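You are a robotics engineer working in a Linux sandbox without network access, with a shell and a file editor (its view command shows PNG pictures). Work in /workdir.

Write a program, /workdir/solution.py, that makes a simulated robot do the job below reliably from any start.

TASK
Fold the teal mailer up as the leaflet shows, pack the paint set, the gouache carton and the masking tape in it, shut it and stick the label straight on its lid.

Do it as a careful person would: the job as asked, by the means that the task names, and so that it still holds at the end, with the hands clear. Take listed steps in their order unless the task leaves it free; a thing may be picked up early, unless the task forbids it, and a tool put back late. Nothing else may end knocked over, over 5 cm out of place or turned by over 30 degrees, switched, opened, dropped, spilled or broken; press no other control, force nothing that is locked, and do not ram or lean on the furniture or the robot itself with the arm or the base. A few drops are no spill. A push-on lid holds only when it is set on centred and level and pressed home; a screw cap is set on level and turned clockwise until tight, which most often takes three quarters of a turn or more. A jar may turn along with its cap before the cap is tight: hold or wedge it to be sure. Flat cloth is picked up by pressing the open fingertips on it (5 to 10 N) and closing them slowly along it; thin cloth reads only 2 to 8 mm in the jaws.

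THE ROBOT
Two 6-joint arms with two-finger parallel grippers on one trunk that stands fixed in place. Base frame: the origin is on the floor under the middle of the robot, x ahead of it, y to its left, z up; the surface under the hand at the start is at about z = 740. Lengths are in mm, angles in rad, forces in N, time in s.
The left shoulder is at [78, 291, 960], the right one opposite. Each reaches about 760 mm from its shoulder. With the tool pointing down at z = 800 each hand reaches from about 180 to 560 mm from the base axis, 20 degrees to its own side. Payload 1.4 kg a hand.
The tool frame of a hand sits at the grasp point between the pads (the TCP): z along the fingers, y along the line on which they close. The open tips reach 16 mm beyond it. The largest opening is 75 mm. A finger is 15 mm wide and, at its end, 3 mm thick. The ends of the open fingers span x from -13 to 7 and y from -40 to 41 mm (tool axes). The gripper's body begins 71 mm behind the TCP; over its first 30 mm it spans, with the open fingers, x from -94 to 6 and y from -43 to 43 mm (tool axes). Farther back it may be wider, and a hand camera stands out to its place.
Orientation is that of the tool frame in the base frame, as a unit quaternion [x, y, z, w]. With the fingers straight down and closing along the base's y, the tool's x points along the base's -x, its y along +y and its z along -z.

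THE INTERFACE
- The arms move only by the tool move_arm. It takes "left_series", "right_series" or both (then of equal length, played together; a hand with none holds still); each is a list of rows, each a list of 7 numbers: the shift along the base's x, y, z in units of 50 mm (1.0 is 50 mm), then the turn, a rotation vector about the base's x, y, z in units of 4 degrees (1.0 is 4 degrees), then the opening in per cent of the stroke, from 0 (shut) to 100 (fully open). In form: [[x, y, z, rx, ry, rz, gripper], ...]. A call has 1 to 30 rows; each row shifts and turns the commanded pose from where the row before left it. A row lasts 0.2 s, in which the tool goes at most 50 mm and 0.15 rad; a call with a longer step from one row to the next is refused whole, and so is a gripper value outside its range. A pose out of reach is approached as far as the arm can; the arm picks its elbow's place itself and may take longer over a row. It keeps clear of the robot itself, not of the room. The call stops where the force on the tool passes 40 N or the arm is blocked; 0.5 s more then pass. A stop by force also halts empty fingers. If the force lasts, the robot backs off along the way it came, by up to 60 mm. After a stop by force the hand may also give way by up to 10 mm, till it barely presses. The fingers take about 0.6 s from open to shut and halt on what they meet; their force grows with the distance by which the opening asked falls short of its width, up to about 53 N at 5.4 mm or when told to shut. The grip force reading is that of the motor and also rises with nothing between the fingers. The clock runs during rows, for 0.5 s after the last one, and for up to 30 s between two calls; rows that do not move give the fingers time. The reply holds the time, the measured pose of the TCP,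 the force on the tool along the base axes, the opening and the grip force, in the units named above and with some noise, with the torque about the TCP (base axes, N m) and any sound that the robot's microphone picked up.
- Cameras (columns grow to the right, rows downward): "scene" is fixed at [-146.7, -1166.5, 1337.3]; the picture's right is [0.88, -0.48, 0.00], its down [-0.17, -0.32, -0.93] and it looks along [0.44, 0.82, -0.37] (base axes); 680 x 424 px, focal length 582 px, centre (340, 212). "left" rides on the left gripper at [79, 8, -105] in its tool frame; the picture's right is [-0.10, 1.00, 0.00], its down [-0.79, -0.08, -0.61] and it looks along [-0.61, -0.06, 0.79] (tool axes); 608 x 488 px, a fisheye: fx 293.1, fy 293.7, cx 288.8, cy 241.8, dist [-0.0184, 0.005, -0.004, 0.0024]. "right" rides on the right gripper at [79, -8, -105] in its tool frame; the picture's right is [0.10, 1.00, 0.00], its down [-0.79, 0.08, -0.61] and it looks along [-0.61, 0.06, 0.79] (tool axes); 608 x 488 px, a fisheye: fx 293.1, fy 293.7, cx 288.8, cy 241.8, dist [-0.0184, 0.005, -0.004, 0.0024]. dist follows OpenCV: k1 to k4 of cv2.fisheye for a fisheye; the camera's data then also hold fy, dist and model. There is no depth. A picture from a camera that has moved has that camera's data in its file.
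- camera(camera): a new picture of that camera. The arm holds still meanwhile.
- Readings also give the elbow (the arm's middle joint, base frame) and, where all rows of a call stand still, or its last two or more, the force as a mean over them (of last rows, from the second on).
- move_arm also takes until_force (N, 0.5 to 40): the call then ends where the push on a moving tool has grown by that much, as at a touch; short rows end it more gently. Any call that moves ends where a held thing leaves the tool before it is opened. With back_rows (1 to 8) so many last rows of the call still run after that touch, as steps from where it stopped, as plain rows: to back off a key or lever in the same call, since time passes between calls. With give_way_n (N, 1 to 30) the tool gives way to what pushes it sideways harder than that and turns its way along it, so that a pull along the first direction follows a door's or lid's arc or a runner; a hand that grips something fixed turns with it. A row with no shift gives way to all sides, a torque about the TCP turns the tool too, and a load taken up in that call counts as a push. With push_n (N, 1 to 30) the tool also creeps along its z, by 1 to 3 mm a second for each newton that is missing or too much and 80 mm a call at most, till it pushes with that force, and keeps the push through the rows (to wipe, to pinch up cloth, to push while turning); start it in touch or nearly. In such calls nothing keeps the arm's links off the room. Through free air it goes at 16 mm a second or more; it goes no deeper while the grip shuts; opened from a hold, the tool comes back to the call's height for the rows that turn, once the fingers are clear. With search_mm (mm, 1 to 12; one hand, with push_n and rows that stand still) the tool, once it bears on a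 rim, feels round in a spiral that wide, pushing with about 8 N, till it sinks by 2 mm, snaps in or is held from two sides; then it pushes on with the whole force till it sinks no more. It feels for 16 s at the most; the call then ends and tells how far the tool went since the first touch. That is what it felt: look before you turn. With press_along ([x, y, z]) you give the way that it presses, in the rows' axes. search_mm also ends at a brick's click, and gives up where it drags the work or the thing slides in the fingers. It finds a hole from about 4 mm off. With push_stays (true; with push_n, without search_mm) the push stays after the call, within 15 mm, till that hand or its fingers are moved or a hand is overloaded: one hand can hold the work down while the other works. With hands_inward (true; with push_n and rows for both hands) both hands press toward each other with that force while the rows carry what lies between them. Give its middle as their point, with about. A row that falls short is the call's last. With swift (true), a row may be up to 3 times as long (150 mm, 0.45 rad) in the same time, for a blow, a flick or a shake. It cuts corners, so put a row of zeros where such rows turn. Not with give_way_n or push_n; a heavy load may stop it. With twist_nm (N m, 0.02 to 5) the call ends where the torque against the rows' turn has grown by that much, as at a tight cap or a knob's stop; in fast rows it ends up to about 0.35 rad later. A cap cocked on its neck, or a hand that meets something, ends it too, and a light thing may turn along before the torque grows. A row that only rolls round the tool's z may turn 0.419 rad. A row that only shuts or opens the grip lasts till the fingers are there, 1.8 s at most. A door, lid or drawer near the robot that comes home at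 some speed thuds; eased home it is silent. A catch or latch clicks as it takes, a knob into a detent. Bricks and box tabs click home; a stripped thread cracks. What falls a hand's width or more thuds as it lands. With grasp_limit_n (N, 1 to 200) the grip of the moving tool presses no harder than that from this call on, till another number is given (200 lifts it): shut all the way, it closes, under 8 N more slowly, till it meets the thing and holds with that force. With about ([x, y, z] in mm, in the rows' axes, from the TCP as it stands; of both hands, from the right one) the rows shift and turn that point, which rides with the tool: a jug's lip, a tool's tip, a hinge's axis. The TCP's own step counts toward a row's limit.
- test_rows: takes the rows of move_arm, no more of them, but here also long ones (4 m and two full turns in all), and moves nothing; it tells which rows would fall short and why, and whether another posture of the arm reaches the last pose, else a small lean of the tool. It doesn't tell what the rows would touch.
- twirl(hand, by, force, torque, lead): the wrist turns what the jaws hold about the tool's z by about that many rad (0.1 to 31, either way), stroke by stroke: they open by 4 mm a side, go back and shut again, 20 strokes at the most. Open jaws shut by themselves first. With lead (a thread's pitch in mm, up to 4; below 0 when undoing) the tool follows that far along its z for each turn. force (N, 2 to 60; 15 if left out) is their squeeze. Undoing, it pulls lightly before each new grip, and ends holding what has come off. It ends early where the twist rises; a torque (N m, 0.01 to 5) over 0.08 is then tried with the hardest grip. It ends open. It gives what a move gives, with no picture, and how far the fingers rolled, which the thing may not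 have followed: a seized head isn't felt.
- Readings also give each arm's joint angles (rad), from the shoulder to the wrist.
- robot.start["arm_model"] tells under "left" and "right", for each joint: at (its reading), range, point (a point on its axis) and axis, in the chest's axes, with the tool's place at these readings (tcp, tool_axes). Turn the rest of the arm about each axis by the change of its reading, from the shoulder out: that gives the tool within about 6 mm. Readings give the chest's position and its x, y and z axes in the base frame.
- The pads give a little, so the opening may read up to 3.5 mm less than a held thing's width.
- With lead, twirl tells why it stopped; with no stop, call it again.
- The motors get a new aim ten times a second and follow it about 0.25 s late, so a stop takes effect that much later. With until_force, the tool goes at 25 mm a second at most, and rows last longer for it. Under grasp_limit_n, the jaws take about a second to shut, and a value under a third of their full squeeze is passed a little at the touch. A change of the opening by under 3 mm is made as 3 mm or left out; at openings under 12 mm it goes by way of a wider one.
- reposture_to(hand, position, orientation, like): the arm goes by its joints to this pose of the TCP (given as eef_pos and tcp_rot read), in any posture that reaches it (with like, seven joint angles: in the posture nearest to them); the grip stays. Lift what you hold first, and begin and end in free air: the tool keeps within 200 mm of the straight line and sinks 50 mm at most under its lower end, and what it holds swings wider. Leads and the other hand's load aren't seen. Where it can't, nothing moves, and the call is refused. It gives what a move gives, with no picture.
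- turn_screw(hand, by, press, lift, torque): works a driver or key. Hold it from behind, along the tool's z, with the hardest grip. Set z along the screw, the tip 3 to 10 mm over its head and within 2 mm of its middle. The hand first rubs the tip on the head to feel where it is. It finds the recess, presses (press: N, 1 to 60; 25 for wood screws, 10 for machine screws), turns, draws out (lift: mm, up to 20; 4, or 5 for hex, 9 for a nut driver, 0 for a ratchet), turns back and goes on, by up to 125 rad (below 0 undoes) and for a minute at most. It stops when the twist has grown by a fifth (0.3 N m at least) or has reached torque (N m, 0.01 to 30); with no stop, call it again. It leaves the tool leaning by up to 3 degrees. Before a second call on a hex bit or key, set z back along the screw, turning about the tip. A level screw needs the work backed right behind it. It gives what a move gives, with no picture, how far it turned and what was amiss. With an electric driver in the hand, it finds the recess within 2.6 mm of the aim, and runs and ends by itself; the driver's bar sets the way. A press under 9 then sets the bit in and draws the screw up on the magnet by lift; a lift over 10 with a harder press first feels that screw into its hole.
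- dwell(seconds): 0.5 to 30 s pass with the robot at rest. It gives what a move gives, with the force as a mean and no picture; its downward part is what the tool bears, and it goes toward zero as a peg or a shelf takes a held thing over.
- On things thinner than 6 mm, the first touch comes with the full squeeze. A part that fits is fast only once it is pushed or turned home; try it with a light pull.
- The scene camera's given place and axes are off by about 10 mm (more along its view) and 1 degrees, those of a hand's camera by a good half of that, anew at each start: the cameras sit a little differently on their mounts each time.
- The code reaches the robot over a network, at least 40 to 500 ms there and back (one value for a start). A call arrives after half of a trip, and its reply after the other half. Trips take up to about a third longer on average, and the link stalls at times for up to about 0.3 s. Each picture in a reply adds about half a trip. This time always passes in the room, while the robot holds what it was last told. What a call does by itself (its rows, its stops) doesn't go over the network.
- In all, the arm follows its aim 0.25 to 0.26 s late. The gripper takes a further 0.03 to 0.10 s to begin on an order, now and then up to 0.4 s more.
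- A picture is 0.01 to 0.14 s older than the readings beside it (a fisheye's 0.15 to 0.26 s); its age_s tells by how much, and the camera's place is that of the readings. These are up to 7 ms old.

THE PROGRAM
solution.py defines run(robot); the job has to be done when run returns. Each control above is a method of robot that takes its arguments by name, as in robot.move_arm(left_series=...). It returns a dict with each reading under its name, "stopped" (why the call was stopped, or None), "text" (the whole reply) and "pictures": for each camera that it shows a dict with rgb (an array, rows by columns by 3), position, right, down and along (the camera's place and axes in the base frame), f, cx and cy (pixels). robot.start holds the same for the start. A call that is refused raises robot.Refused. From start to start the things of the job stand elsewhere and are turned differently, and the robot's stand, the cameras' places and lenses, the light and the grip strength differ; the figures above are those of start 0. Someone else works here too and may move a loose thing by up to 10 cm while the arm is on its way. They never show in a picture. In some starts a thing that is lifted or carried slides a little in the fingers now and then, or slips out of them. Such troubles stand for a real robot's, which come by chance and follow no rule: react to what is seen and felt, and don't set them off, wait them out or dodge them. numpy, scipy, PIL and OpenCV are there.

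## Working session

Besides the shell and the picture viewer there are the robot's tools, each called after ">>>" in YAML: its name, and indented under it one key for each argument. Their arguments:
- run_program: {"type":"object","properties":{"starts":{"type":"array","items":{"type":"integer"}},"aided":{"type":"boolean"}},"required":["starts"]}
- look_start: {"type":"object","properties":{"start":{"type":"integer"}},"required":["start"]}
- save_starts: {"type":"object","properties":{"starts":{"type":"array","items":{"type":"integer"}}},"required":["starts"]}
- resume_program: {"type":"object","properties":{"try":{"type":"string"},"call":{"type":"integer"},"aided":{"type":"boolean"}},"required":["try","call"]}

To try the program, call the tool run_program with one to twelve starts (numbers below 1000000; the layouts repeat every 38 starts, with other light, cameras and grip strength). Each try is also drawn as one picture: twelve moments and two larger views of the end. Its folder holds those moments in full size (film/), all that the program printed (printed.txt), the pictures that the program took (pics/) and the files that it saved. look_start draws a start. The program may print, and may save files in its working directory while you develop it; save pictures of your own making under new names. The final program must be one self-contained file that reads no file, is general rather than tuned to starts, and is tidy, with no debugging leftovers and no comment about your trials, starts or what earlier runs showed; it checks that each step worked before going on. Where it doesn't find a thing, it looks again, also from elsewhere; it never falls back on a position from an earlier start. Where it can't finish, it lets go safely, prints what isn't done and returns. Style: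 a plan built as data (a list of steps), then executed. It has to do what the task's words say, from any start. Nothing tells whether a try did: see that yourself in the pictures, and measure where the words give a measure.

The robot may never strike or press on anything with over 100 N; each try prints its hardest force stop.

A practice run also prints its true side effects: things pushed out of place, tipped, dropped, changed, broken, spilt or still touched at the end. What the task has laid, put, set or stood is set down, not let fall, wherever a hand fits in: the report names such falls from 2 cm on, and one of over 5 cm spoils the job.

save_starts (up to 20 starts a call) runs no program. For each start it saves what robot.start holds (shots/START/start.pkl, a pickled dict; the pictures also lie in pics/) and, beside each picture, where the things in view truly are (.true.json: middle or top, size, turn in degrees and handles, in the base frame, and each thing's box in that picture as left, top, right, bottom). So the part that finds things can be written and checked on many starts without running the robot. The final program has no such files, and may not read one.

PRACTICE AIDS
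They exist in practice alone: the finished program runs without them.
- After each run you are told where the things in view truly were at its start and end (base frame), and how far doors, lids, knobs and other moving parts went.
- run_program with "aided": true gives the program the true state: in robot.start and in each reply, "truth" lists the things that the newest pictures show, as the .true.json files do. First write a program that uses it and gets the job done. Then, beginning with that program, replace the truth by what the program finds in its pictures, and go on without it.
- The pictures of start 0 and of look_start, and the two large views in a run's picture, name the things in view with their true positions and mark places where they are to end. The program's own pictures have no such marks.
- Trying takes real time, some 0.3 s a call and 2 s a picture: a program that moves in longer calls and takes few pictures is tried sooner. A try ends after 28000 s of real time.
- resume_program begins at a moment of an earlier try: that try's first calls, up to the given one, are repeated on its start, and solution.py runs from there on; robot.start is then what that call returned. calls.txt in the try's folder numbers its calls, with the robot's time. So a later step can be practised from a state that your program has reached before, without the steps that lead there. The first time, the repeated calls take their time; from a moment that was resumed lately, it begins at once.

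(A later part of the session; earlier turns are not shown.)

>>> run_program:
  starts: [1154,1157,1158,1159,1162,1163,1164,1165,1166,1167,1168,1169]
  aided: false

```text
start 1154: the program ran to its end; ended at 1169 s after 555 calls; force stops 0; side effects: none; picture: runs/157_start1154/film.png
truly, at the start (base frame, mm): teal mailer middle [400.0, -90.0, 741.0], turned 50.0 degrees; paint set middle [395.0, 337.0, 750.0], turned -12.0 degrees; teal mailer inside top [397.0, -88.0, 743.0], turned 50.0 degrees; gouache carton middle [291.0, 214.0, 751.0], turned -11.0 degrees; masking tape middle [406.0, 232.0, 749.0], turned -64.0 degrees; label middle [545.0, -421.0, 815.0], turned -80.0 degrees; teal mailer left outer wall middle [322.0, -183.0, 741.0], turned to -0.0 degrees (shut 90.0, open 0.0); teal mailer left wall top middle [302.0, -207.0, 741.0], turned to 0.0 degrees (shut 90.0, open 0.0); teal mailer left front ear middle [389.0, -231.0, 741.0], turned to -0.0 degrees (shut 90.0, open 0.0); teal mailer left inner wall middle [282.0, -230.0, 741.0], turned to 0.0 degrees (shut 90.0, open 0.0); teal mailer left back ear middle [263.0, -125.0, 741.0], turned to 0.0 degrees (shut 90.0, open 0.0); teal mailer front wall middle [464.0, -144.0, 741.0], turned to 0.0 degrees (shut 90.0, open 0.0); teal mailer back wall middle [335.0, -36.0, 741.0], turned to -0.0 degrees (shut 90.0, open 0.0); teal mailer right lid wing middle [337.0, 96.0, 741.0], turned to 0.0 degrees (shut 90.0, open 0.0); teal mailer left lid wing middle [206.0, -60.0, 741.0], turned to 0.0 degrees (shut 90.0, open 0.0); teal mailer tuck flap middle [212.0, 68.0, 741.0], turned to -0.0 degrees (shut 90.0, open 0.0)
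truly, at the end (base frame, mm): label middle [394.0, 1.0, 797.0], turned -86.0 degrees; teal mailer right wall top middle [397.0, -90.0, 797.0], turned to 83.1 degrees (shut 90.0, open 0.0); teal mailer left wall top middle [386.0, 90.0, 797.0], turned to 81.6 degrees (shut 90.0, open 0.0); teal mailer right outer wall middle [397.0, -93.0, 769.0], turned to 89.5 degrees (shut 90.0, open 0.0); teal mailer left outer wall middle [386.0, 93.0, 769.0], turned to 89.6 degrees (shut 90.0, open 0.0); teal mailer right inner wall middle [397.0, -86.0, 770.0], turned to 96.1 degrees (shut 90.0, open 0.0); teal mailer right lid wing middle [397.0, -82.0, 774.0], turned to 88.9 degrees (shut 90.0, open 0.0); teal mailer left inner wall middle [387.0, 86.0, 770.0], turned to 97.6 degrees (shut 90.0, open 0.0); teal mailer left lid wing middle [387.0, 82.0, 774.0], turned to 88.9 degrees (shut 90.0, open 0.0); teal mailer front wall middle [335.0, -3.0, 769.0], turned to 89.3 degrees (shut 90.0, open 0.0); teal mailer tuck flap middle [338.0, -3.0, 768.0], turned to 88.3 degrees (shut 90.0, open 0.0); label feeder middle [594.0, -412.0, 777.0], turned -80.0 degrees; teal mailer lid middle [392.0, 0.0, 794.0], turned to 91.2 degrees (shut 90.0, open 0.0); sienna watercolour pan middle [343.0, -658.0, 752.0], turned -91.0 degrees; lime watercolour pan middle [407.0, -657.0, 752.0], turned -84.0 degrees; mailer leaflet middle [671.0, 287.0, 873.0], turned -89.0 degrees
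truly, parts that move: teal mailer left outer wall turns from 90 (shut) to 0 (open) degrees: -0 at the start, -0.6 to 90.5 on the way, 89.6 at the end; teal mailer left wall top turns from 90 (shut) to 0 (open) degrees: 0 at the start, 0 to 99.1 on the way, 81.6 at the end; teal mailer left front ear turns from 90 (shut) to 0 (open) degrees: -0 at the start, -78.3 to 172 on the way, 89.5 at the end; teal mailer left inner wall turns from 90 (shut) to 0 (open) degrees: 0 at the start, 0 to 107.2 on the way, 97.6 at the end; teal mailer left back ear turns from 90 (shut) to 0 (open) degrees: 0 at the start, -7.8 to 172 on the way, 89.5 at the end; teal mailer front wall turns from 90 (shut) to 0 (open) degrees: 0 at the start, 0 to 161 on the way, 89.3 at the end; teal mailer back wall turns from 90 (shut) to 0 (open) degrees: -0 at the start, -0 to 138.5 on the way, 91.2 at the end; teal mailer right lid wing turns from 90 (shut) to 0 (open) degrees: 0 at the start, 0 to 158.2 on the way, 88.9 at the end
raise the front wall: the pad slid off the edge

start 1157: the program ran to its end; ended at 1278 s after 588 calls; force stops 0; side effects: none; picture: runs/157_start1157/film.png
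truly, at the start (base frame, mm): teal mailer middle [473.0, -176.0, 741.0], turned 29.0 degrees; paint set middle [318.0, 186.0, 750.0], turned -60.0 degrees; teal mailer inside top [471.0, -172.0, 743.0], turned 29.0 degrees; gouache carton middle [483.0, 159.0, 751.0], turned -123.0 degrees; masking tape middle [488.0, 296.0, 749.0], turned -81.0 degrees; label middle [433.0, -482.0, 815.0], turned -120.0 degrees; teal mailer left outer wall middle [368.0, -235.0, 741.0], turned to -0.0 degrees (shut 90.0, open 0.0); teal mailer left wall top middle [341.0, -250.0, 741.0], turned to 0.0 degrees (shut 90.0, open 0.0); teal mailer tuck flap middle [354.0, 38.0, 741.0], turned to -0.0 degrees (shut 90.0, open 0.0); teal mailer left front ear middle [414.0, -304.0, 741.0], turned to -0.0 degrees (shut 90.0, open 0.0); teal mailer left inner wall middle [314.0, -265.0, 741.0], turned to 0.0 degrees (shut 90.0, open 0.0); teal mailer left back ear middle [333.0, -159.0, 741.0], turned to 0.0 degrees (shut 90.0, open 0.0); teal mailer front wall middle [514.0, -249.0, 741.0], turned to 0.0 degrees (shut 90.0, open 0.0); teal mailer lid middle [392.0, -30.0, 741.0], turned to -0.0 degrees (shut 90.0, open 0.0); teal mailer back wall middle [432.0, -102.0, 741.0], turned to -0.0 degrees (shut 90.0, open 0.0); teal mailer left lid wing middle [303.0, -79.0, 741.0], turned to 0.0 degrees (shut 90.0, open 0.0)
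truly, at the end (base frame, mm): label middle [397.0, 2.0, 796.0], turned -87.0 degrees; teal mailer left wall top middle [391.0, 94.0, 797.0], turned to 84.1 degrees (shut 90.0, open 0.0); teal mailer right wall top middle [405.0, -86.0, 797.0], turned to 82.7 degrees (shut 90.0, open 0.0); teal mailer left outer wall middle [390.0, 97.0, 769.0], turned to 89.5 degrees (shut 90.0, open 0.0); teal mailer left inner wall middle [391.0, 90.0, 770.0], turned to 95.1 degrees (shut 90.0, open 0.0); teal mailer left lid wing middle [391.0, 86.0, 774.0], turned to 88.9 degrees (shut 90.0, open 0.0); teal mailer right outer wall middle [405.0, -89.0, 769.0], turned to 89.5 degrees (shut 90.0, open 0.0); label feeder middle [477.0, -507.0, 777.0], turned -120.0 degrees; teal mailer right inner wall middle [404.0, -82.0, 770.0], turned to 96.5 degrees (shut 90.0, open 0.0); teal mailer right lid wing middle [404.0, -78.0, 774.0], turned to 88.9 degrees (shut 90.0, open 0.0); teal mailer front wall middle [341.0, -1.0, 769.0], turned to 89.3 degrees (shut 90.0, open 0.0); teal mailer lid middle [398.0, 4.0, 794.0], turned to 91.1 degrees (shut 90.0, open 0.0); teal mailer tuck flap middle [344.0, 0.0, 768.0], turned to 88.8 degrees (shut 90.0, open 0.0); teal mailer back wall middle [453.0, 8.0, 769.0], turned to 91.1 degrees (shut 90.0, open 0.0)
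truly, parts that move: teal mailer left outer wall turns from 90 (shut) to 0 (open) degrees: -0 at the start, -0.9 to 90.5 on the way, 89.5 at the end; teal mailer left wall top turns from 90 (shut) to 0 (open) degrees: 0 at the start, 0 to 99.3 on the way, 84.1 at the end; teal mailer tuck flap turns from 90 (shut) to 0 (open) degrees: -0 at the start, -1.5 to 149.1 on the way, 88.8 at the end; teal mailer left front ear turns from 90 (shut) to 0 (open) degrees: -0 at the start, -78 to 172 on the way, 89.5 at the end; teal mailer left inner wall turns from 90 (shut) to 0 (open) degrees: 0 at the start, 0 to 98.4 on the way, 95.1 at the end; teal mailer left back ear turns from 90 (shut) to 0 (open) degrees: 0 at the start, -12.2 to 170 on the way, 89.5 at the end; teal mailer front wall turns from 90 (shut) to 0 (open) degrees: 0 at the start, 0 to 160.9 on the way, 89.3 at the end; teal mailer lid turns from 90 (shut) to 0 (open) degrees: -0 at the start, -64.4 to 91.3 on the way, 91.1 at the end
set the goods out of the way: stopped in row 6 (left hand): the held thing left the tool; the commanded pose is now the measured one
set the goods out of the way: the jaws shut to 0 mm on the masking tape
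pack the masking tape: stopped in row 9 (left hand): the held thing left the tool; the commanded pose is now the measured one

start 1158: the program ran to its end; ended at 1197 s after 581 calls; force stops 0; side effects: none; picture: runs/157_start1158/film.png
truly, at the start (base frame, mm): teal mailer middle [337.0, -25.0, 741.0], turned -112.0 degrees; paint set middle [279.0, 407.0, 750.0], turned -6.0 degrees; teal mailer inside top [341.0, -26.0, 743.0], turned -112.0 degrees; gouache carton middle [434.0, 414.0, 751.0], turned 39.0 degrees; masking tape middle [245.0, 200.0, 749.0], turned 40.0 degrees; label middle [382.0, -344.0, 815.0], turned -63.0 degrees; teal mailer front wall middle [259.0, 6.0, 741.0], turned to 0.0 degrees (shut 90.0, open 0.0); teal mailer right front ear middle [218.0, -100.0, 741.0], turned to -0.0 degrees (shut 90.0, open 0.0); teal mailer right outer wall middle [292.0, -137.0, 741.0], turned to -0.0 degrees (shut 90.0, open 0.0); teal mailer right wall top middle [281.0, -166.0, 741.0], turned to 0.0 degrees (shut 90.0, open 0.0); teal mailer back wall middle [415.0, -56.0, 741.0], turned to -0.0 degrees (shut 90.0, open 0.0); teal mailer right inner wall middle [269.0, -194.0, 741.0], turned to 0.0 degrees (shut 90.0, open 0.0); teal mailer right back ear middle [371.0, -162.0, 741.0], turned to 0.0 degrees (shut 90.0, open 0.0); teal mailer left front ear middle [303.0, 113.0, 741.0], turned to -0.0 degrees (shut 90.0, open 0.0); teal mailer left outer wall middle [382.0, 88.0, 741.0], turned to -0.0 degrees (shut 90.0, open 0.0); teal mailer left wall top middle [393.0, 116.0, 741.0], turned to 0.0 degrees (shut 90.0, open 0.0)
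truly, at the end (base frame, mm): label middle [405.0, -2.0, 796.0], turned -82.0 degrees; label feeder middle [427.0, -321.0, 777.0], turned -63.0 degrees; teal mailer left wall top middle [394.0, 87.0, 797.0], turned to 82.5 degrees (shut 90.0, open 0.0); teal mailer left outer wall middle [393.0, 90.0, 769.0], turned to 89.5 degrees (shut 90.0, open 0.0); teal mailer right wall top middle [420.0, -91.0, 797.0], turned to 82.1 degrees (shut 90.0, open 0.0); teal mailer left inner wall middle [394.0, 83.0, 770.0], turned to 96.7 degrees (shut 90.0, open 0.0); teal mailer left lid wing middle [395.0, 79.0, 774.0], turned to 88.9 degrees (shut 90.0, open 0.0); teal mailer right outer wall middle [421.0, -95.0, 769.0], turned to 89.5 degrees (shut 90.0, open 0.0); teal mailer right inner wall middle [420.0, -88.0, 770.0], turned to 97.1 degrees (shut 90.0, open 0.0); teal mailer right lid wing middle [419.0, -84.0, 774.0], turned to 88.9 degrees (shut 90.0, open 0.0); sienna watercolour pan middle [293.0, -608.0, 752.0], turned -91.0 degrees; lime watercolour pan middle [357.0, -607.0, 752.0], turned -84.0 degrees; rose watercolour pan middle [293.0, -654.0, 752.0], turned -90.0 degrees; teal mailer front wall middle [351.0, -10.0, 769.0], turned to 89.3 degrees (shut 90.0, open 0.0); teal mailer tuck flap middle [354.0, -10.0, 768.0], turned to 88.3 degrees (shut 90.0, open 0.0); teal mailer lid middle [407.0, -2.0, 794.0], turned to 91.2 degrees (shut 90.0, open 0.0)
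truly, parts that move: teal mailer front wall turns from 90 (shut) to 0 (open) degrees: 0 at the start, 0 to 160.9 on the way, 89.3 at the end; teal mailer right front ear turns from 90 (shut) to 0 (open) degrees: -0 at the start, -77.8 to 172 on the way, 89.5 at the end; teal mailer right outer wall turns from 90 (shut) to 0 (open) degrees: -0 at the start, -0.8 to 90.5 on the way, 89.5 at the end; teal mailer right wall top turns from 90 (shut) to 0 (open) degrees: 0 at the start, 0 to 99.1 on the way, 82.1 at the end; teal mailer back wall turns from 90 (shut) to 0 (open) degrees: -0 at the start, -0.1 to 138.5 on the way, 91.2 at the end; teal mailer right inner wall turns from 90 (shut) to 0 (open) degrees: 0 at the start, 0 to 104 on the way, 97.1 at the end; teal mailer right back ear turns from 90 (shut) to 0 (open) degrees: 0 at the start, -7.9 to 157.6 on the way, 89.5 at the end; teal mailer left front ear turns from 90 (shut) to 0 (open) degrees: -0 at the start, -77.8 to 172 on the way, 89.5 at the end
set the goods out of the way: a finger stands on the paint set
raise the front wall: the pad slid off the edge

start 1159: the program ran to its end; ended at 1072 s after 527 calls; force stops 0; side effects: none; picture: runs/157_start1159/film.png
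truly, at the start (base frame, mm): teal mailer middle [342.0, -107.0, 741.0], turned -74.0 degrees; paint set middle [468.0, 123.0, 750.0], turned 131.0 degrees; teal mailer inside top [346.0, -106.0, 743.0], turned -74.0 degrees; gouache carton middle [407.0, 221.0, 751.0], turned 149.0 degrees; masking tape middle [563.0, 129.0, 749.0], turned 131.0 degrees; label middle [376.0, -400.0, 815.0], turned -100.0 degrees; teal mailer front wall middle [262.0, -129.0, 741.0], turned to 0.0 degrees (shut 90.0, open 0.0); teal mailer right front ear middle [294.0, -239.0, 741.0], turned to -0.0 degrees (shut 90.0, open 0.0); teal mailer right outer wall middle [375.0, -223.0, 741.0], turned to -0.0 degrees (shut 90.0, open 0.0); teal mailer back wall middle [423.0, -84.0, 741.0], turned to -0.0 degrees (shut 90.0, open 0.0); teal mailer left front ear middle [232.0, -19.0, 741.0], turned to -0.0 degrees (shut 90.0, open 0.0); teal mailer left outer wall middle [310.0, 10.0, 741.0], turned to -0.0 degrees (shut 90.0, open 0.0); teal mailer right wall top middle [383.0, -253.0, 741.0], turned to 0.0 degrees (shut 90.0, open 0.0); teal mailer right back ear middle [453.0, -195.0, 741.0], turned to 0.0 degrees (shut 90.0, open 0.0); teal mailer left wall top middle [301.0, 40.0, 741.0], turned to 0.0 degrees (shut 90.0, open 0.0); teal mailer left back ear middle [391.0, 26.0, 741.0], turned to 0.0 degrees (shut 90.0, open 0.0)
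truly, at the end (base frame, mm): label middle [392.0, 5.0, 796.0], turned -85.0 degrees; label feeder middle [425.0, -409.0, 777.0], turned -100.0 degrees; teal mailer left wall top middle [384.0, 95.0, 797.0], turned to 83.2 degrees (shut 90.0, open 0.0); teal mailer right wall top middle [405.0, -85.0, 797.0], turned to 81.7 degrees (shut 90.0, open 0.0); teal mailer left outer wall middle [384.0, 98.0, 769.0], turned to 89.5 degrees (shut 90.0, open 0.0); teal mailer left inner wall middle [385.0, 91.0, 770.0], turned to 96.0 degrees (shut 90.0, open 0.0); teal mailer left lid wing middle [385.0, 87.0, 774.0], turned to 88.9 degrees (shut 90.0, open 0.0); teal mailer right outer wall middle [405.0, -88.0, 769.0], turned to 89.5 degrees (shut 90.0, open 0.0); teal mailer right inner wall middle [405.0, -81.0, 770.0], turned to 97.5 degrees (shut 90.0, open 0.0); teal mailer front wall middle [338.0, -1.0, 769.0], turned to 89.4 degrees (shut 90.0, open 0.0); teal mailer tuck flap middle [341.0, -1.0, 768.0], turned to 88.3 degrees (shut 90.0, open 0.0); teal mailer lid middle [395.0, 5.0, 794.0], turned to 91.3 degrees (shut 90.0, open 0.0); teal mailer back wall middle [450.0, 11.0, 769.0], turned to 91.1 degrees (shut 90.0, open 0.0); sienna watercolour pan middle [343.0, -708.0, 752.0], turned -91.0 degrees
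truly, parts that move: teal mailer front wall turns from 90 (shut) to 0 (open) degrees: 0 at the start, 0 to 160.8 on the way, 89.4 at the end; teal mailer right front ear turns from 90 (shut) to 0 (open) degrees: -0 at the start, -77.6 to 172 on the way, 89.5 at the end; teal mailer right outer wall turns from 90 (shut) to 0 (open) degrees: -0 at the start, -0.8 to 90.5 on the way, 89.5 at the end; teal mailer back wall turns from 90 (shut) to 0 (open) degrees: -0 at the start, -0 to 141.4 on the way, 91.1 at the end; teal mailer left front ear turns from 90 (shut) to 0 (open) degrees: -0 at the start, -77.6 to 172 on the way, 89.5 at the end; teal mailer left outer wall turns from 90 (shut) to 0 (open) degrees: -0 at the start, -0.4 to 90.5 on the way, 89.5 at the end; teal mailer right wall top turns from 90 (shut) to 0 (open) degrees: 0 at the start, 0 to 99 on the way, 81.7 at the end; teal mailer right back ear turns from 90 (shut) to 0 (open) degrees: 0 at the start, -14 to 156.7 on the way, 89.5 at the end

start 1162: the program ran to its end; ended at 1161 s after 571 calls; force stops 0; side effects: none; picture: runs/157_start1162/film.png
truly, at the start (base frame, mm): teal mailer middle [516.0, -16.0, 741.0], turned 158.0 degrees; paint set middle [307.0, 214.0, 750.0], turned -177.0 degrees; teal mailer inside top [515.0, -20.0, 743.0], turned 158.0 degrees; gouache carton middle [508.0, 197.0, 751.0], turned 101.0 degrees; masking tape middle [439.0, 384.0, 749.0], turned -137.0 degrees; label middle [424.0, -365.0, 815.0], turned -128.0 degrees; teal mailer right back ear middle [379.0, -51.0, 741.0], turned to 0.0 degrees (shut 90.0, open 0.0); teal mailer right lid wing middle [360.0, -134.0, 741.0], turned to 0.0 degrees (shut 90.0, open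 0.0); teal mailer right wall top middle [375.0, 40.0, 741.0], turned to 0.0 degrees (shut 90.0, open 0.0); teal mailer right inner wall middle [347.0, 51.0, 741.0], turned to 0.0 degrees (shut 90.0, open 0.0); teal mailer right outer wall middle [404.0, 29.0, 741.0], turned to -0.0 degrees (shut 90.0, open 0.0); teal mailer back wall middle [485.0, -94.0, 741.0], turned to -0.0 degrees (shut 90.0, open 0.0); teal mailer lid middle [455.0, -171.0, 741.0], turned to -0.0 degrees (shut 90.0, open 0.0); teal mailer right front ear middle [440.0, 103.0, 741.0], turned to -0.0 degrees (shut 90.0, open 0.0); teal mailer tuck flap middle [426.0, -244.0, 741.0], turned to -0.0 degrees (shut 90.0, open 0.0); teal mailer front wall middle [547.0, 62.0, 741.0], turned to 0.0 degrees (shut 90.0, open 0.0)
truly, at the end (base frame, mm): teal mailer middle [405.0, 5.0, 741.0], turned -85.0 degrees; paint set middle [392.0, 36.0, 753.0], turned 95.0 degrees; teal mailer inside top [409.0, 5.0, 743.0], turned -85.0 degrees; gouache carton middle [445.0, 11.0, 754.0], turned 95.0 degrees; masking tape middle [399.0, -34.0, 752.0], turned 139.0 degrees; label middle [418.0, 2.0, 829.0], turned -86.0 degrees; label feeder middle [463.0, -396.0, 777.0], turned -128.0 degrees; teal mailer left lid wing middle [396.0, 87.0, 813.0], turned to 87.8 degrees (shut 90.0, open 0.0); teal mailer left wall top middle [398.0, 95.0, 797.0], turned to 82.8 degrees (shut 90.0, open 0.0); teal mailer left outer wall middle [397.0, 98.0, 769.0], turned to 89.5 degrees (shut 90.0, open 0.0); teal mailer right lid wing middle [410.0, -78.0, 813.0], turned to 87.8 degrees (shut 90.0, open 0.0); teal mailer right wall top middle [413.0, -85.0, 797.0], turned to 82.6 degrees (shut 90.0, open 0.0); teal mailer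 left inner wall middle [398.0, 91.0, 770.0], turned to 96.4 degrees (shut 90.0, open 0.0); teal mailer right outer wall middle [413.0, -88.0, 769.0], turned to 89.5 degrees (shut 90.0, open 0.0); teal mailer right inner wall middle [413.0, -81.0, 770.0], turned to 96.6 degrees (shut 90.0, open 0.0); teal mailer tuck flap middle [352.0, 0.0, 846.0], turned to 71.4 degrees (shut 90.0, open 0.0)
truly, parts that move: teal mailer right back ear turns from 90 (shut) to 0 (open) degrees: 0 at the start, -7.9 to 158.3 on the way, 89.5 at the end; teal mailer right lid wing turns from 90 (shut) to 0 (open) degrees: 0 at the start, 0 to 161.9 on the way, 87.8 at the end; teal mailer right wall top turns from 90 (shut) to 0 (open) degrees: 0 at the start, -0.2 to 99 on the way, 82.6 at the end; teal mailer right inner wall turns from 90 (shut) to 0 (open) degrees: 0 at the start, 0 to 99.1 on the way, 96.6 at the end; teal mailer right outer wall turns from 90 (shut) to 0 (open) degrees: -0 at the start, -1 to 90.5 on the way, 89.5 at the end; teal mailer back wall turns from 90 (shut) to 0 (open) degrees: -0 at the start, -0 to 138.5 on the way, 91.3 at the end; teal mailer lid turns from 90 (shut) to 0 (open) degrees: -0 at the start, -62.8 to 86.3 on the way, 53.2 at the end; teal mailer right front ear turns from 90 (shut) to 0 (open) degrees: -0 at the start, -78.4 to 172 on the way, 89.5 at the end
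stick the label on: not to be seen: label
stick the label on: not to be seen: label
Not done: stick the label on; see that the lid stays shut

start 1163: the program ran to its end; ended at 1150 s after 563 calls; force stops 1, the hardest at 54 N; side effects: none; picture: runs/157_start1163/film.png
truly, at the start (base frame, mm): teal mailer middle [432.0, 58.0, 741.0], turned -115.0 degrees; paint set middle [267.0, 387.0, 750.0], turned -119.0 degrees; teal mailer inside top [436.0, 56.0, 743.0], turned -115.0 degrees; gouache carton middle [494.0, 457.0, 751.0], turned -95.0 degrees; masking tape middle [313.0, 245.0, 749.0], turned 104.0 degrees; label middle [358.0, -336.0, 815.0], turned -67.0 degrees; teal mailer right front ear middle [309.0, -11.0, 741.0], turned to -0.0 degrees (shut 90.0, open 0.0); teal mailer right wall top middle [368.0, -79.0, 741.0], turned to 0.0 degrees (shut 90.0, open 0.0); teal mailer right inner wall middle [355.0, -107.0, 741.0], turned to 0.0 degrees (shut 90.0, open 0.0); teal mailer right outer wall middle [381.0, -52.0, 741.0], turned to -0.0 degrees (shut 90.0, open 0.0); teal mailer front wall middle [356.0, 94.0, 741.0], turned to 0.0 degrees (shut 90.0, open 0.0); teal mailer right back ear middle [459.0, -81.0, 741.0], turned to 0.0 degrees (shut 90.0, open 0.0); teal mailer left front ear middle [406.0, 197.0, 741.0], turned to -0.0 degrees (shut 90.0, open 0.0); teal mailer back wall middle [508.0, 22.0, 741.0], turned to -0.0 degrees (shut 90.0, open 0.0); teal mailer left inner wall middle [509.0, 223.0, 741.0], turned to 0.0 degrees (shut 90.0, open 0.0); teal mailer left wall top middle [497.0, 196.0, 741.0], turned to 0.0 degrees (shut 90.0, open 0.0)
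truly, at the end (base frame, mm): label middle [400.0, -7.0, 797.0], turned -89.0 degrees; label feeder middle [404.0, -317.0, 777.0], turned -67.0 degrees; teal mailer left wall top middle [398.0, 86.0, 797.0], turned to 83.0 degrees (shut 90.0, open 0.0); teal mailer right wall top middle [406.0, -94.0, 797.0], turned to 81.5 degrees (shut 90.0, open 0.0); teal mailer left outer wall middle [398.0, 90.0, 769.0], turned to 89.5 degrees (shut 90.0, open 0.0); teal mailer right outer wall middle [406.0, -97.0, 769.0], turned to 89.6 degrees (shut 90.0, open 0.0); teal mailer left inner wall middle [398.0, 83.0, 770.0], turned to 96.2 degrees (shut 90.0, open 0.0); teal mailer left lid wing middle [399.0, 79.0, 774.0], turned to 88.9 degrees (shut 90.0, open 0.0); teal mailer right inner wall middle [405.0, -90.0, 770.0], turned to 97.7 degrees (shut 90.0, open 0.0); sienna watercolour pan middle [343.0, -608.0, 752.0], turned -91.0 degrees; lime watercolour pan middle [407.0, -607.0, 752.0], turned -84.0 degrees; teal mailer front wall middle [345.0, -6.0, 769.0], turned to 89.3 degrees (shut 90.0, open 0.0); rose watercolour pan middle [343.0, -653.0, 752.0], turned -90.0 degrees; teal mailer tuck flap middle [348.0, -6.0, 768.0], turned to 88.4 degrees (shut 90.0, open 0.0); teal mailer lid middle [402.0, -4.0, 794.0], turned to 91.2 degrees (shut 90.0, open 0.0); grey watercolour pan middle [407.0, -655.0, 752.0], turned -93.0 degrees
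truly, parts that move: teal mailer right front ear turns from 90 (shut) to 0 (open) degrees: -0 at the start, -78 to 172 on the way, 89.5 at the end; teal mailer right wall top turns from 90 (shut) to 0 (open) degrees: 0 at the start, 0 to 99 on the way, 81.5 at the end; teal mailer right inner wall turns from 90 (shut) to 0 (open) degrees: 0 at the start, 0 to 100 on the way, 97.7 at the end; teal mailer right outer wall turns from 90 (shut) to 0 (open) degrees: -0 at the start, -1 to 90.5 on the way, 89.6 at the end; teal mailer front wall turns from 90 (shut) to 0 (open) degrees: 0 at the start, 0 to 161 on the way, 89.3 at the end; teal mailer right back ear turns from 90 (shut) to 0 (open) degrees: 0 at the start, -11.4 to 162.1 on the way, 89.5 at the end; teal mailer left front ear turns from 90 (shut) to 0 (open) degrees: -0 at the start, -78 to 172 on the way, 89.5 at the end; teal mailer back wall turns from 90 (shut) to 0 (open) degrees: -0 at the start, -0 to 140.2 on the way, 91.2 at the end
raise and roll the left wall: stopped in row 23 (left hand): the force on the tool passed its limit at 54 N (the readings are from after the stop); the commanded pose is now the measured one
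pack the gouache carton: stopped in row 22 (left hand): the held thing left the tool; the commanded pose is now the measured one

start 1164: the program ran to its end; ended at 1300 s after 572 calls; force stops 1, the hardest at 61 N; side effects: none; picture: runs/157_start1164/film.png
truly, at the start (base frame, mm): teal mailer middle [461.0, 18.0, 741.0], turned 97.0 degrees; paint set middle [315.0, 156.0, 750.0], turned 77.0 degrees; teal mailer inside top [457.0, 17.0, 743.0], turned 97.0 degrees; gouache carton middle [438.0, 312.0, 751.0], turned 157.0 degrees; masking tape middle [278.0, 317.0, 749.0], turned -117.0 degrees; label middle [439.0, -332.0, 815.0], turned -77.0 degrees; teal mailer left lid wing middle [308.0, -105.0, 741.0], turned to 0.0 degrees (shut 90.0, open 0.0); teal mailer lid middle [296.0, -4.0, 741.0], turned to -0.0 degrees (shut 90.0, open 0.0); teal mailer tuck flap middle [218.0, -14.0, 741.0], turned to -0.0 degrees (shut 90.0, open 0.0); teal mailer right lid wing middle [281.0, 97.0, 741.0], turned to 0.0 degrees (shut 90.0, open 0.0); teal mailer right back ear middle [364.0, 121.0, 741.0], turned to 0.0 degrees (shut 90.0, open 0.0); teal mailer back wall middle [377.0, 7.0, 741.0], turned to -0.0 degrees (shut 90.0, open 0.0); teal mailer left back ear middle [394.0, -107.0, 741.0], turned to 0.0 degrees (shut 90.0, open 0.0); teal mailer right inner wall middle [437.0, 198.0, 741.0], turned to 0.0 degrees (shut 90.0, open 0.0); teal mailer right wall top middle [441.0, 168.0, 741.0], turned to 0.0 degrees (shut 90.0, open 0.0); teal mailer right outer wall middle [445.0, 138.0, 741.0], turned to -0.0 degrees (shut 90.0, open 0.0)
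truly, at the end (base frame, mm): label middle [413.0, 2.0, 796.0], turned -80.0 degrees; label feeder middle [487.0, -321.0, 777.0], turned -77.0 degrees; teal mailer left wall top middle [395.0, 93.0, 797.0], turned to 81.5 degrees (shut 90.0, open 0.0); teal mailer left outer wall middle [394.0, 96.0, 769.0], turned to 89.6 degrees (shut 90.0, open 0.0); teal mailer left inner wall middle [396.0, 89.0, 770.0], turned to 97.6 degrees (shut 90.0, open 0.0); teal mailer left lid wing middle [397.0, 85.0, 774.0], turned to 88.9 degrees (shut 90.0, open 0.0); teal mailer right wall top middle [435.0, -83.0, 797.0], turned to 82.0 degrees (shut 90.0, open 0.0); sienna watercolour pan middle [343.0, -608.0, 752.0], turned -91.0 degrees; teal mailer right outer wall middle [436.0, -86.0, 769.0], turned to 89.5 degrees (shut 90.0, open 0.0); teal mailer right inner wall middle [435.0, -79.0, 770.0], turned to 97.2 degrees (shut 90.0, open 0.0); lime watercolour pan middle [407.0, -607.0, 752.0], turned -84.0 degrees; rose watercolour pan middle [343.0, -653.0, 752.0], turned -90.0 degrees; teal mailer front wall middle [360.0, -8.0, 769.0], turned to 89.3 degrees (shut 90.0, open 0.0); teal mailer lid middle [416.0, 5.0, 794.0], turned to 91.1 degrees (shut 90.0, open 0.0); teal mailer tuck flap middle [363.0, -7.0, 768.0], turned to 88.7 degrees (shut 90.0, open 0.0); grey watercolour pan middle [407.0, -655.0, 752.0], turned -93.0 degrees
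truly, parts that move: teal mailer left lid wing turns from 90 (shut) to 0 (open) degrees: 0 at the start, 0 to 161.8 on the way, 88.9 at the end; teal mailer lid turns from 90 (shut) to 0 (open) degrees: -0 at the start, -64.2 to 91.2 on the way, 91.1 at the end; teal mailer tuck flap turns from 90 (shut) to 0 (open) degrees: -0 at the start, -1.5 to 148.7 on the way, 88.7 at the end; teal mailer right lid wing turns from 90 (shut) to 0 (open) degrees: 0 at the start, 0 to 156.9 on the way, 88.9 at the end; teal mailer right back ear turns from 90 (shut) to 0 (open) degrees: 0 at the start, -9.2 to 162 on the way, 89.5 at the end; teal mailer back wall turns from 90 (shut) to 0 (open) degrees: -0 at the start, -0 to 139.1 on the way, 91.2 at the end; teal mailer left back ear turns from 90 (shut) to 0 (open) degrees: 0 at the start, -9.2 to 165.3 on the way, 89.5 at the end; teal mailer right inner wall turns from 90 (shut) to 0 (open) degrees: 0 at the start, 0 to 104.4 on the way, 97.2 at the end
set the goods out of the way: the jaws shut to 0 mm on the paint set
raise and roll the right wall: stopped in row 28 (right hand): the force on the tool passed its limit at 61 N (the readings are from after the stop); the commanded pose is now the measured one

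start 1165: the program ran to its end; ended at 1225 s after 537 calls; force stops 0; side effects: none; picture: runs/157_start1165/film.png
truly, at the start (base frame, mm): teal mailer middle [396.0, -217.0, 741.0], turned -11.0 degrees; paint set middle [268.0, 50.0, 750.0], turned -64.0 degrees; teal mailer inside top [397.0, -213.0, 743.0], turned -11.0 degrees; gouache carton middle [402.0, 289.0, 751.0], turned 156.0 degrees; masking tape middle [500.0, 178.0, 749.0], turned -20.0 degrees; label middle [446.0, -528.0, 815.0], turned -53.0 degrees; teal mailer left lid wing middle [328.0, -33.0, 741.0], turned to 0.0 degrees (shut 90.0, open 0.0); teal mailer left back ear middle [300.0, -114.0, 741.0], turned to 0.0 degrees (shut 90.0, open 0.0); teal mailer tuck flap middle [444.0, 23.0, 741.0], turned to -0.0 degrees (shut 90.0, open 0.0); teal mailer left outer wall middle [277.0, -194.0, 741.0], turned to -0.0 degrees (shut 90.0, open 0.0); teal mailer left front ear middle [267.0, -276.0, 741.0], turned to -0.0 degrees (shut 90.0, open 0.0); teal mailer left wall top middle [247.0, -188.0, 741.0], turned to -0.0 degrees (shut 90.0, open 0.0); teal mailer lid middle [428.0, -54.0, 741.0], turned to -0.0 degrees (shut 90.0, open 0.0); teal mailer front wall middle [380.0, -300.0, 741.0], turned to 0.0 degrees (shut 90.0, open 0.0); teal mailer left inner wall middle [217.0, -182.0, 741.0], turned to -0.0 degrees (shut 90.0, open 0.0); teal mailer back wall middle [412.0, -135.0, 741.0], turned to -0.0 degrees (shut 90.0, open 0.0)
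truly, at the end (base frame, mm): label middle [400.0, -1.0, 796.0], turned -82.0 degrees; teal mailer right wall top middle [412.0, -90.0, 797.0], turned to 83.4 degrees (shut 90.0, open 0.0); teal mailer left wall top middle [390.0, 89.0, 797.0], turned to 81.6 degrees (shut 90.0, open 0.0); teal mailer right outer wall middle [412.0, -94.0, 769.0], turned to 89.5 degrees (shut 90.0, open 0.0); teal mailer left outer wall middle [390.0, 92.0, 769.0], turned to 89.6 degrees (shut 90.0, open 0.0); teal mailer right inner wall middle [412.0, -87.0, 770.0], turned to 95.8 degrees (shut 90.0, open 0.0); teal mailer right lid wing middle [411.0, -83.0, 774.0], turned to 88.9 degrees (shut 90.0, open 0.0); label feeder middle [486.0, -498.0, 777.0], turned -53.0 degrees; teal mailer left inner wall middle [391.0, 85.0, 770.0], turned to 97.6 degrees (shut 90.0, open 0.0); teal mailer left lid wing middle [391.0, 81.0, 774.0], turned to 88.9 degrees (shut 90.0, open 0.0); teal mailer front wall middle [345.0, -8.0, 769.0], turned to 89.3 degrees (shut 90.0, open 0.0); teal mailer tuck flap middle [348.0, -7.0, 768.0], turned to 88.6 degrees (shut 90.0, open 0.0); teal mailer lid middle [402.0, -1.0, 794.0], turned to 91.1 degrees (shut 90.0, open 0.0)
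truly, parts that move: teal mailer left lid wing turns from 90 (shut) to 0 (open) degrees: 0 at the start, -0.1 to 161.9 on the way, 88.9 at the end; teal mailer left back ear turns from 90 (shut) to 0 (open) degrees: 0 at the start, -5.4 to 170.2 on the way, 89.5 at the end; teal mailer tuck flap turns from 90 (shut) to 0 (open) degrees: -0 at the start, -1.5 to 148.1 on the way, 88.6 at the end; teal mailer left outer wall turns from 90 (shut) to 0 (open) degrees: -0 at the start, -0.7 to 90.5 on the way, 89.6 at the end; teal mailer left front ear turns from 90 (shut) to 0 (open) degrees: -0 at the start, -78.4 to 172 on the way, 89.5 at the end; teal mailer left wall top turns from 90 (shut) to 0 (open) degrees: -0 at the start, -0.1 to 99 on the way, 81.6 at the end; teal mailer lid turns from 90 (shut) to 0 (open) degrees: -0 at the start, -63 to 91.3 on the way, 91.1 at the end; teal mailer front wall turns from 90 (shut) to 0 (open) degrees: 0 at the start, 0 to 161 on the way, 89.3 at the end

start 1166: the program ran to its end; ended at 1363 s after 542 calls; force stops 0; side effects: none; picture: runs/157_start1166/film.png
truly, at the start (base frame, mm): teal mailer middle [486.0, -38.0, 741.0], turned -107.0 degrees; paint set middle [378.0, 362.0, 750.0], turned -163.0 degrees; teal mailer inside top [489.0, -40.0, 743.0], turned -107.0 degrees; gouache carton middle [594.0, 361.0, 751.0], turned -177.0 degrees; masking tape middle [369.0, 265.0, 749.0], turned -149.0 degrees; label middle [578.0, -307.0, 815.0], turned -95.0 degrees; teal mailer right front ear middle [373.0, -124.0, 741.0], turned to -0.0 degrees (shut 90.0, open 0.0); teal mailer front wall middle [405.0, -14.0, 741.0], turned to 0.0 degrees (shut 90.0, open 0.0); teal mailer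 right outer wall middle [451.0, -154.0, 741.0], turned to -0.0 degrees (shut 90.0, open 0.0); teal mailer right wall top middle [442.0, -184.0, 741.0], turned to 0.0 degrees (shut 90.0, open 0.0); teal mailer right inner wall middle [433.0, -213.0, 741.0], turned to 0.0 degrees (shut 90.0, open 0.0); teal mailer left front ear middle [439.0, 95.0, 741.0], turned to -0.0 degrees (shut 90.0, open 0.0); teal mailer right back ear middle [532.0, -172.0, 741.0], turned to 0.0 degrees (shut 90.0, open 0.0); teal mailer back wall middle [566.0, -63.0, 741.0], turned to -0.0 degrees (shut 90.0, open 0.0); teal mailer left inner wall middle [538.0, 136.0, 741.0], turned to 0.0 degrees (shut 90.0, open 0.0); teal mailer left wall top middle [529.0, 107.0, 741.0], turned to 0.0 degrees (shut 90.0, open 0.0)
truly, at the end (base frame, mm): label middle [408.0, -9.0, 797.0], turned -86.0 degrees; teal mailer left wall top middle [399.0, 83.0, 797.0], turned to 81.7 degrees (shut 90.0, open 0.0); teal mailer right wall top middle [418.0, -96.0, 797.0], turned to 83.4 degrees (shut 90.0, open 0.0); teal mailer left outer wall middle [399.0, 86.0, 769.0], turned to 89.6 degrees (shut 90.0, open 0.0); teal mailer right outer wall middle [419.0, -100.0, 769.0], turned to 89.5 degrees (shut 90.0, open 0.0); teal mailer left inner wall middle [400.0, 79.0, 770.0], turned to 97.5 degrees (shut 90.0, open 0.0); teal mailer left lid wing middle [400.0, 75.0, 774.0], turned to 88.9 degrees (shut 90.0, open 0.0); teal mailer right inner wall middle [418.0, -93.0, 770.0], turned to 95.8 degrees (shut 90.0, open 0.0); teal mailer right lid wing middle [418.0, -89.0, 774.0], turned to 88.9 degrees (shut 90.0, open 0.0); sienna watercolour pan middle [443.0, -558.0, 752.0], turned -91.0 degrees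; rose watercolour pan middle [443.0, -603.0, 752.0], turned -90.0 degrees; teal mailer front wall middle [352.0, -13.0, 769.0], turned to 89.3 degrees (shut 90.0, open 0.0); teal mailer tuck flap middle [355.0, -12.0, 768.0], turned to 88.5 degrees (shut 90.0, open 0.0); lime watercolour pan middle [507.0, -557.0, 752.0], turned -84.0 degrees; teal mailer lid middle [409.0, -7.0, 794.0], turned to 91.1 degrees (shut 90.0, open 0.0); label feeder middle [628.0, -312.0, 777.0], turned -95.0 degrees
truly, parts that move: teal mailer right front ear turns from 90 (shut) to 0 (open) degrees: -0 at the start, -77.1 to 172 on the way, 89.5 at the end; teal mailer front wall turns from 90 (shut) to 0 (open) degrees: 0 at the start, 0 to 160.6 on the way, 89.3 at the end; teal mailer right outer wall turns from 90 (shut) to 0 (open) degrees: -0 at the start, -1 to 90.5 on the way, 89.5 at the end; teal mailer right wall top turns from 90 (shut) to 0 (open) degrees: 0 at the start, -0.2 to 99.1 on the way, 83.4 at the end; teal mailer right inner wall turns from 90 (shut) to 0 (open) degrees: 0 at the start, -0.1 to 98.6 on the way, 95.8 at the end; teal mailer left front ear turns from 90 (shut) to 0 (open) degrees: -0 at the start, -77.1 to 172 on the way, 89.5 at the end; teal mailer right back ear turns from 90 (shut) to 0 (open) degrees: 0 at the start, -8.3 to 158.1 on the way, 89.5 at the end; teal mailer back wall turns from 90 (shut) to 0 (open) degrees: -0 at the start, -0 to 138.7 on the way, 91.1 at the end

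start 1167: the program ran to its end; ended at 1209 s after 562 calls; force stops 0; side effects: none; picture: runs/157_start1167/film.png
truly, at the start (base frame, mm): teal mailer middle [461.0, -183.0, 741.0], turned -88.0 degrees; paint set middle [344.0, 0.0, 750.0], turned -112.0 degrees; teal mailer inside top [465.0, -183.0, 743.0], turned -88.0 degrees; gouache carton middle [520.0, 129.0, 751.0], turned 12.0 degrees; masking tape middle [354.0, 247.0, 749.0], turned -93.0 degrees; label middle [328.0, -534.0, 815.0], turned -81.0 degrees; teal mailer front wall middle [377.0, -187.0, 741.0], turned to 0.0 degrees (shut 90.0, open 0.0); teal mailer right front ear middle [383.0, -301.0, 741.0], turned to -0.0 degrees (shut 90.0, open 0.0); teal mailer left inner wall middle [453.0, -1.0, 741.0], turned to 0.0 degrees (shut 90.0, open 0.0); teal mailer left front ear middle [373.0, -72.0, 741.0], turned to -0.0 degrees (shut 90.0, open 0.0); teal mailer right outer wall middle [466.0, -304.0, 741.0], turned to -0.0 degrees (shut 90.0, open 0.0); teal mailer left wall top middle [454.0, -31.0, 741.0], turned to 0.0 degrees (shut 90.0, open 0.0); teal mailer right wall top middle [467.0, -335.0, 741.0], turned to 0.0 degrees (shut 90.0, open 0.0); teal mailer left outer wall middle [456.0, -62.0, 741.0], turned to -0.0 degrees (shut 90.0, open 0.0); teal mailer right inner wall middle [469.0, -365.0, 741.0], turned to 0.0 degrees (shut 90.0, open 0.0); teal mailer back wall middle [545.0, -179.0, 741.0], turned to -0.0 degrees (shut 90.0, open 0.0)
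truly, at the end (base frame, mm): label middle [400.0, -8.0, 796.0], turned -82.0 degrees; label feeder middle [377.0, -526.0, 777.0], turned -81.0 degrees; teal mailer left wall top middle [385.0, 83.0, 797.0], turned to 83.9 degrees (shut 90.0, open 0.0); teal mailer right wall top middle [412.0, -95.0, 797.0], turned to 83.5 degrees (shut 90.0, open 0.0); teal mailer left outer wall middle [384.0, 86.0, 769.0], turned to 89.5 degrees (shut 90.0, open 0.0); teal mailer left inner wall middle [385.0, 79.0, 770.0], turned to 95.4 degrees (shut 90.0, open 0.0); teal mailer right outer wall middle [413.0, -99.0, 769.0], turned to 89.5 degrees (shut 90.0, open 0.0); teal mailer left lid wing middle [386.0, 75.0, 774.0], turned to 88.9 degrees (shut 90.0, open 0.0); teal mailer right inner wall middle [412.0, -92.0, 770.0], turned to 95.7 degrees (shut 90.0, open 0.0); teal mailer right lid wing middle [411.0, -88.0, 774.0], turned to 88.9 degrees (shut 90.0, open 0.0); teal mailer front wall middle [342.0, -15.0, 769.0], turned to 89.4 degrees (shut 90.0, open 0.0); teal mailer tuck flap middle [345.0, -14.0, 768.0], turned to 88.4 degrees (shut 90.0, open 0.0); teal mailer lid middle [399.0, -6.0, 794.0], turned to 91.2 degrees (shut 90.0, open 0.0); teal mailer back wall middle [454.0, 2.0, 769.0], turned to 91.1 degrees (shut 90.0, open 0.0)
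truly, parts that move: teal mailer front wall turns from 90 (shut) to 0 (open) degrees: 0 at the start, 0 to 161 on the way, 89.4 at the end; teal mailer right front ear turns from 90 (shut) to 0 (open) degrees: -0 at the start, -78.3 to 172 on the way, 89.5 at the end; teal mailer left inner wall turns from 90 (shut) to 0 (open) degrees: 0 at the start, 0 to 98 on the way, 95.4 at the end; teal mailer left front ear turns from 90 (shut) to 0 (open) degrees: -0 at the start, -78.3 to 172 on the way, 89.5 at the end; teal mailer right outer wall turns from 90 (shut) to 0 (open) degrees: -0 at the start, -0.8 to 90.5 on the way, 89.5 at the end; teal mailer left wall top turns from 90 (shut) to 0 (open) degrees: 0 at the start, 0 to 99.3 on the way, 83.9 at the end; teal mailer right wall top turns from 90 (shut) to 0 (open) degrees: 0 at the start, 0 to 99.1 on the way, 83.5 at the end; teal mailer left outer wall turns from 90 (shut) to 0 (open) degrees: -0 at the start, -0.5 to 90.5 on the way, 89.5 at the end
raise the front wall: the pad slid off the edge

start 1168: the program ran to its end; ended at 1105 s after 532 calls; force stops 0; side effects: none; picture: runs/157_start1168/film.png
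truly, at the start (base frame, mm): teal mailer middle [382.0, -119.0, 741.0], turned -98.0 degrees; paint set middle [492.0, 108.0, 750.0], turned -87.0 degrees; teal mailer inside top [386.0, -119.0, 743.0], turned -98.0 degrees; gouache carton middle [328.0, 305.0, 751.0], turned -5.0 degrees; masking tape middle [371.0, 217.0, 749.0], turned -6.0 degrees; label middle [403.0, -427.0, 815.0], turned -127.0 degrees; teal mailer front wall middle [299.0, -107.0, 741.0], turned to 0.0 degrees (shut 90.0, open 0.0); teal mailer left front ear middle [317.0, 7.0, 741.0], turned to -0.0 degrees (shut 90.0, open 0.0); teal mailer right front ear middle [283.0, -220.0, 741.0], turned to -0.0 degrees (shut 90.0, open 0.0); teal mailer left outer wall middle [400.0, 1.0, 741.0], turned to -0.0 degrees (shut 90.0, open 0.0); teal mailer right outer wall middle [364.0, -238.0, 741.0], turned to -0.0 degrees (shut 90.0, open 0.0); teal mailer left wall top middle [404.0, 31.0, 741.0], turned to 0.0 degrees (shut 90.0, open 0.0); teal mailer right wall top middle [360.0, -269.0, 741.0], turned to 0.0 degrees (shut 90.0, open 0.0); teal mailer back wall middle [465.0, -131.0, 741.0], turned to -0.0 degrees (shut 90.0, open 0.0); teal mailer left inner wall middle [409.0, 61.0, 741.0], turned to 0.0 degrees (shut 90.0, open 0.0); teal mailer right inner wall middle [355.0, -299.0, 741.0], turned to 0.0 degrees (shut 90.0, open 0.0)
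truly, at the end (base frame, mm): label middle [401.0, 4.0, 797.0], turned -87.0 degrees; label feeder middle [443.0, -457.0, 777.0], turned -127.0 degrees; teal mailer left wall top middle [392.0, 94.0, 797.0], turned to 82.4 degrees (shut 90.0, open 0.0); teal mailer right wall top middle [408.0, -85.0, 797.0], turned to 81.8 degrees (shut 90.0, open 0.0); teal mailer left outer wall middle [392.0, 98.0, 769.0], turned to 89.5 degrees (shut 90.0, open 0.0); teal mailer left inner wall middle [393.0, 91.0, 770.0], turned to 96.8 degrees (shut 90.0, open 0.0); teal mailer left lid wing middle [393.0, 87.0, 774.0], turned to 88.9 degrees (shut 90.0, open 0.0); teal mailer right outer wall middle [409.0, -89.0, 769.0], turned to 89.5 degrees (shut 90.0, open 0.0); teal mailer right inner wall middle [408.0, -81.0, 770.0], turned to 97.4 degrees (shut 90.0, open 0.0); teal mailer right lid wing middle [408.0, -77.0, 774.0], turned to 88.9 degrees (shut 90.0, open 0.0); teal mailer front wall middle [344.0, 0.0, 769.0], turned to 89.3 degrees (shut 90.0, open 0.0); teal mailer tuck flap middle [347.0, 0.0, 768.0], turned to 89.5 degrees (shut 90.0, open 0.0); teal mailer lid middle [401.0, 5.0, 794.0], turned to 91.1 degrees (shut 90.0, open 0.0); teal mailer back wall middle [456.0, 10.0, 769.0], turned to 91.1 degrees (shut 90.0, open 0.0); mailer leaflet middle [684.0, 258.0, 873.0], turned -92.0 degrees; sienna watercolour pan middle [343.0, -708.0, 752.0], turned -91.0 degrees
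truly, parts that move: teal mailer front wall turns from 90 (shut) to 0 (open) degrees: 0 at the start, 0 to 160.9 on the way, 89.3 at the end; teal mailer left front ear turns from 90 (shut) to 0 (open) degrees: -0 at the start, -77.7 to 172 on the way, 89.5 at the end; teal mailer right front ear turns from 90 (shut) to 0 (open) degrees: -0 at the start, -77.7 to 172 on the way, 89.5 at the end; teal mailer left outer wall turns from 90 (shut) to 0 (open) degrees: -0 at the start, -0.5 to 90.5 on the way, 89.5 at the end; teal mailer right outer wall turns from 90 (shut) to 0 (open) degrees: -0 at the start, -1.2 to 90.5 on the way, 89.5 at the end; teal mailer left wall top turns from 90 (shut) to 0 (open) degrees: 0 at the start, 0 to 99.4 on the way, 82.4 at the end; teal mailer right wall top turns from 90 (shut) to 0 (open) degrees: 0 at the start, -0.3 to 99 on the way, 81.8 at the end; teal mailer back wall turns from 90 (shut) to 0 (open) degrees: -0 at the start, -0 to 138.9 on the way, 91.1 at the end

start 1169: the program ran to its end; ended at 1260 s after 587 calls; force stops 0; side effects: none; picture: runs/157_start1169/film.png
truly, at the start (base frame, mm): teal mailer middle [514.0, -84.0, 741.0], turned 142.0 degrees; paint set middle [402.0, 332.0, 750.0], turned 92.0 degrees; teal mailer inside top [512.0, -87.0, 743.0], turned 142.0 degrees; gouache carton middle [306.0, 240.0, 751.0], turned -165.0 degrees; masking tape middle [415.0, 199.0, 749.0], turned 10.0 degrees; label middle [481.0, -413.0, 815.0], turned -95.0 degrees; teal mailer tuck flap middle [363.0, -277.0, 741.0], turned to -0.0 degrees (shut 90.0, open 0.0); sienna watercolour pan middle [343.0, -658.0, 752.0], turned -91.0 degrees; teal mailer right inner wall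 middle [371.0, 28.0, 741.0], turned to 0.0 degrees (shut 90.0, open 0.0); lime watercolour pan middle [407.0, -657.0, 752.0], turned -84.0 degrees; teal mailer right wall top middle [395.0, 10.0, 741.0], turned to 0.0 degrees (shut 90.0, open 0.0); label feeder middle [531.0, -418.0, 777.0], turned -95.0 degrees; rose watercolour pan middle [343.0, -704.0, 752.0], turned -90.0 degrees; teal mailer right outer wall middle [419.0, -9.0, 741.0], turned to -0.0 degrees (shut 90.0, open 0.0); teal mailer right front ear middle [475.0, 52.0, 741.0], turned to -0.0 degrees (shut 90.0, open 0.0); grey watercolour pan middle [407.0, -705.0, 752.0], turned -93.0 degrees
truly, at the end (base frame, mm): label middle [397.0, 4.0, 796.0], turned -83.0 degrees; teal mailer left wall top middle [389.0, 93.0, 797.0], turned to 82.5 degrees (shut 90.0, open 0.0); teal mailer left outer wall middle [389.0, 97.0, 769.0], turned to 89.5 degrees (shut 90.0, open 0.0); teal mailer left inner wall middle [390.0, 90.0, 770.0], turned to 96.7 degrees (shut 90.0, open 0.0); teal mailer left lid wing middle [390.0, 86.0, 774.0], turned to 88.9 degrees (shut 90.0, open 0.0); teal mailer right wall top middle [416.0, -85.0, 797.0], turned to 80.6 degrees (shut 90.0, open 0.0); label feeder middle [531.0, -418.0, 777.0], turned -95.0 degrees; teal mailer right outer wall middle [417.0, -88.0, 769.0], turned to 89.6 degrees (shut 90.0, open 0.0); teal mailer right inner wall middle [416.0, -81.0, 771.0], turned to 98.6 degrees (shut 90.0, open 0.0); teal mailer right lid wing middle [415.0, -77.0, 774.0], turned to 88.9 degrees (shut 90.0, open 0.0); teal mailer front wall middle [346.0, -4.0, 769.0], turned to 89.3 degrees (shut 90.0, open 0.0); teal mailer lid middle [403.0, 4.0, 794.0], turned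 to 91.1 degrees (shut 90.0, open 0.0); teal mailer tuck flap middle [349.0, -4.0, 768.0], turned to 88.5 degrees (shut 90.0, open 0.0); sienna watercolour pan middle [343.0, -658.0, 752.0], turned -91.0 degrees; lime watercolour pan middle [407.0, -657.0, 752.0], turned -84.0 degrees; teal mailer back wall middle [458.0, 13.0, 769.0], turned to 91.1 degrees (shut 90.0, open 0.0)
truly, parts that move: teal mailer tuck flap turns from 90 (shut) to 0 (open) degrees: -0 at the start, -1.5 to 148.5 on the way, 88.5 at the end; teal mailer right inner wall turns from 90 (shut) to 0 (open) degrees: 0 at the start, 0 to 109.5 on the way, 98.6 at the end; teal mailer right wall top turns from 90 (shut) to 0 (open) degrees: 0 at the start, 0 to 98.9 on the way, 80.6 at the end; teal mailer right outer wall turns from 90 (shut) to 0 (open) degrees: -0 at the start, -0.5 to 90.5 on the way, 89.6 at the end; teal mailer right front ear turns from 90 (shut) to 0 (open) degrees: -0 at the start, -78.4 to 172 on the way, 89.5 at the end; teal mailer lid turns from 90 (shut) to 0 (open) degrees: -0 at the start, -63.9 to 91.3 on the way, 91.1 at the end; teal mailer right lid wing turns from 90 (shut) to 0 (open) degrees: 0 at the start, 0 to 159.8 on the way, 88.9 at the end; teal mailer left lid wing turns from 90 (shut) to 0 (open) degrees: 0 at the start, 0 to 158.5 on the way, 88.9 at the end
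raise the front wall: the pad slid off the edge
```

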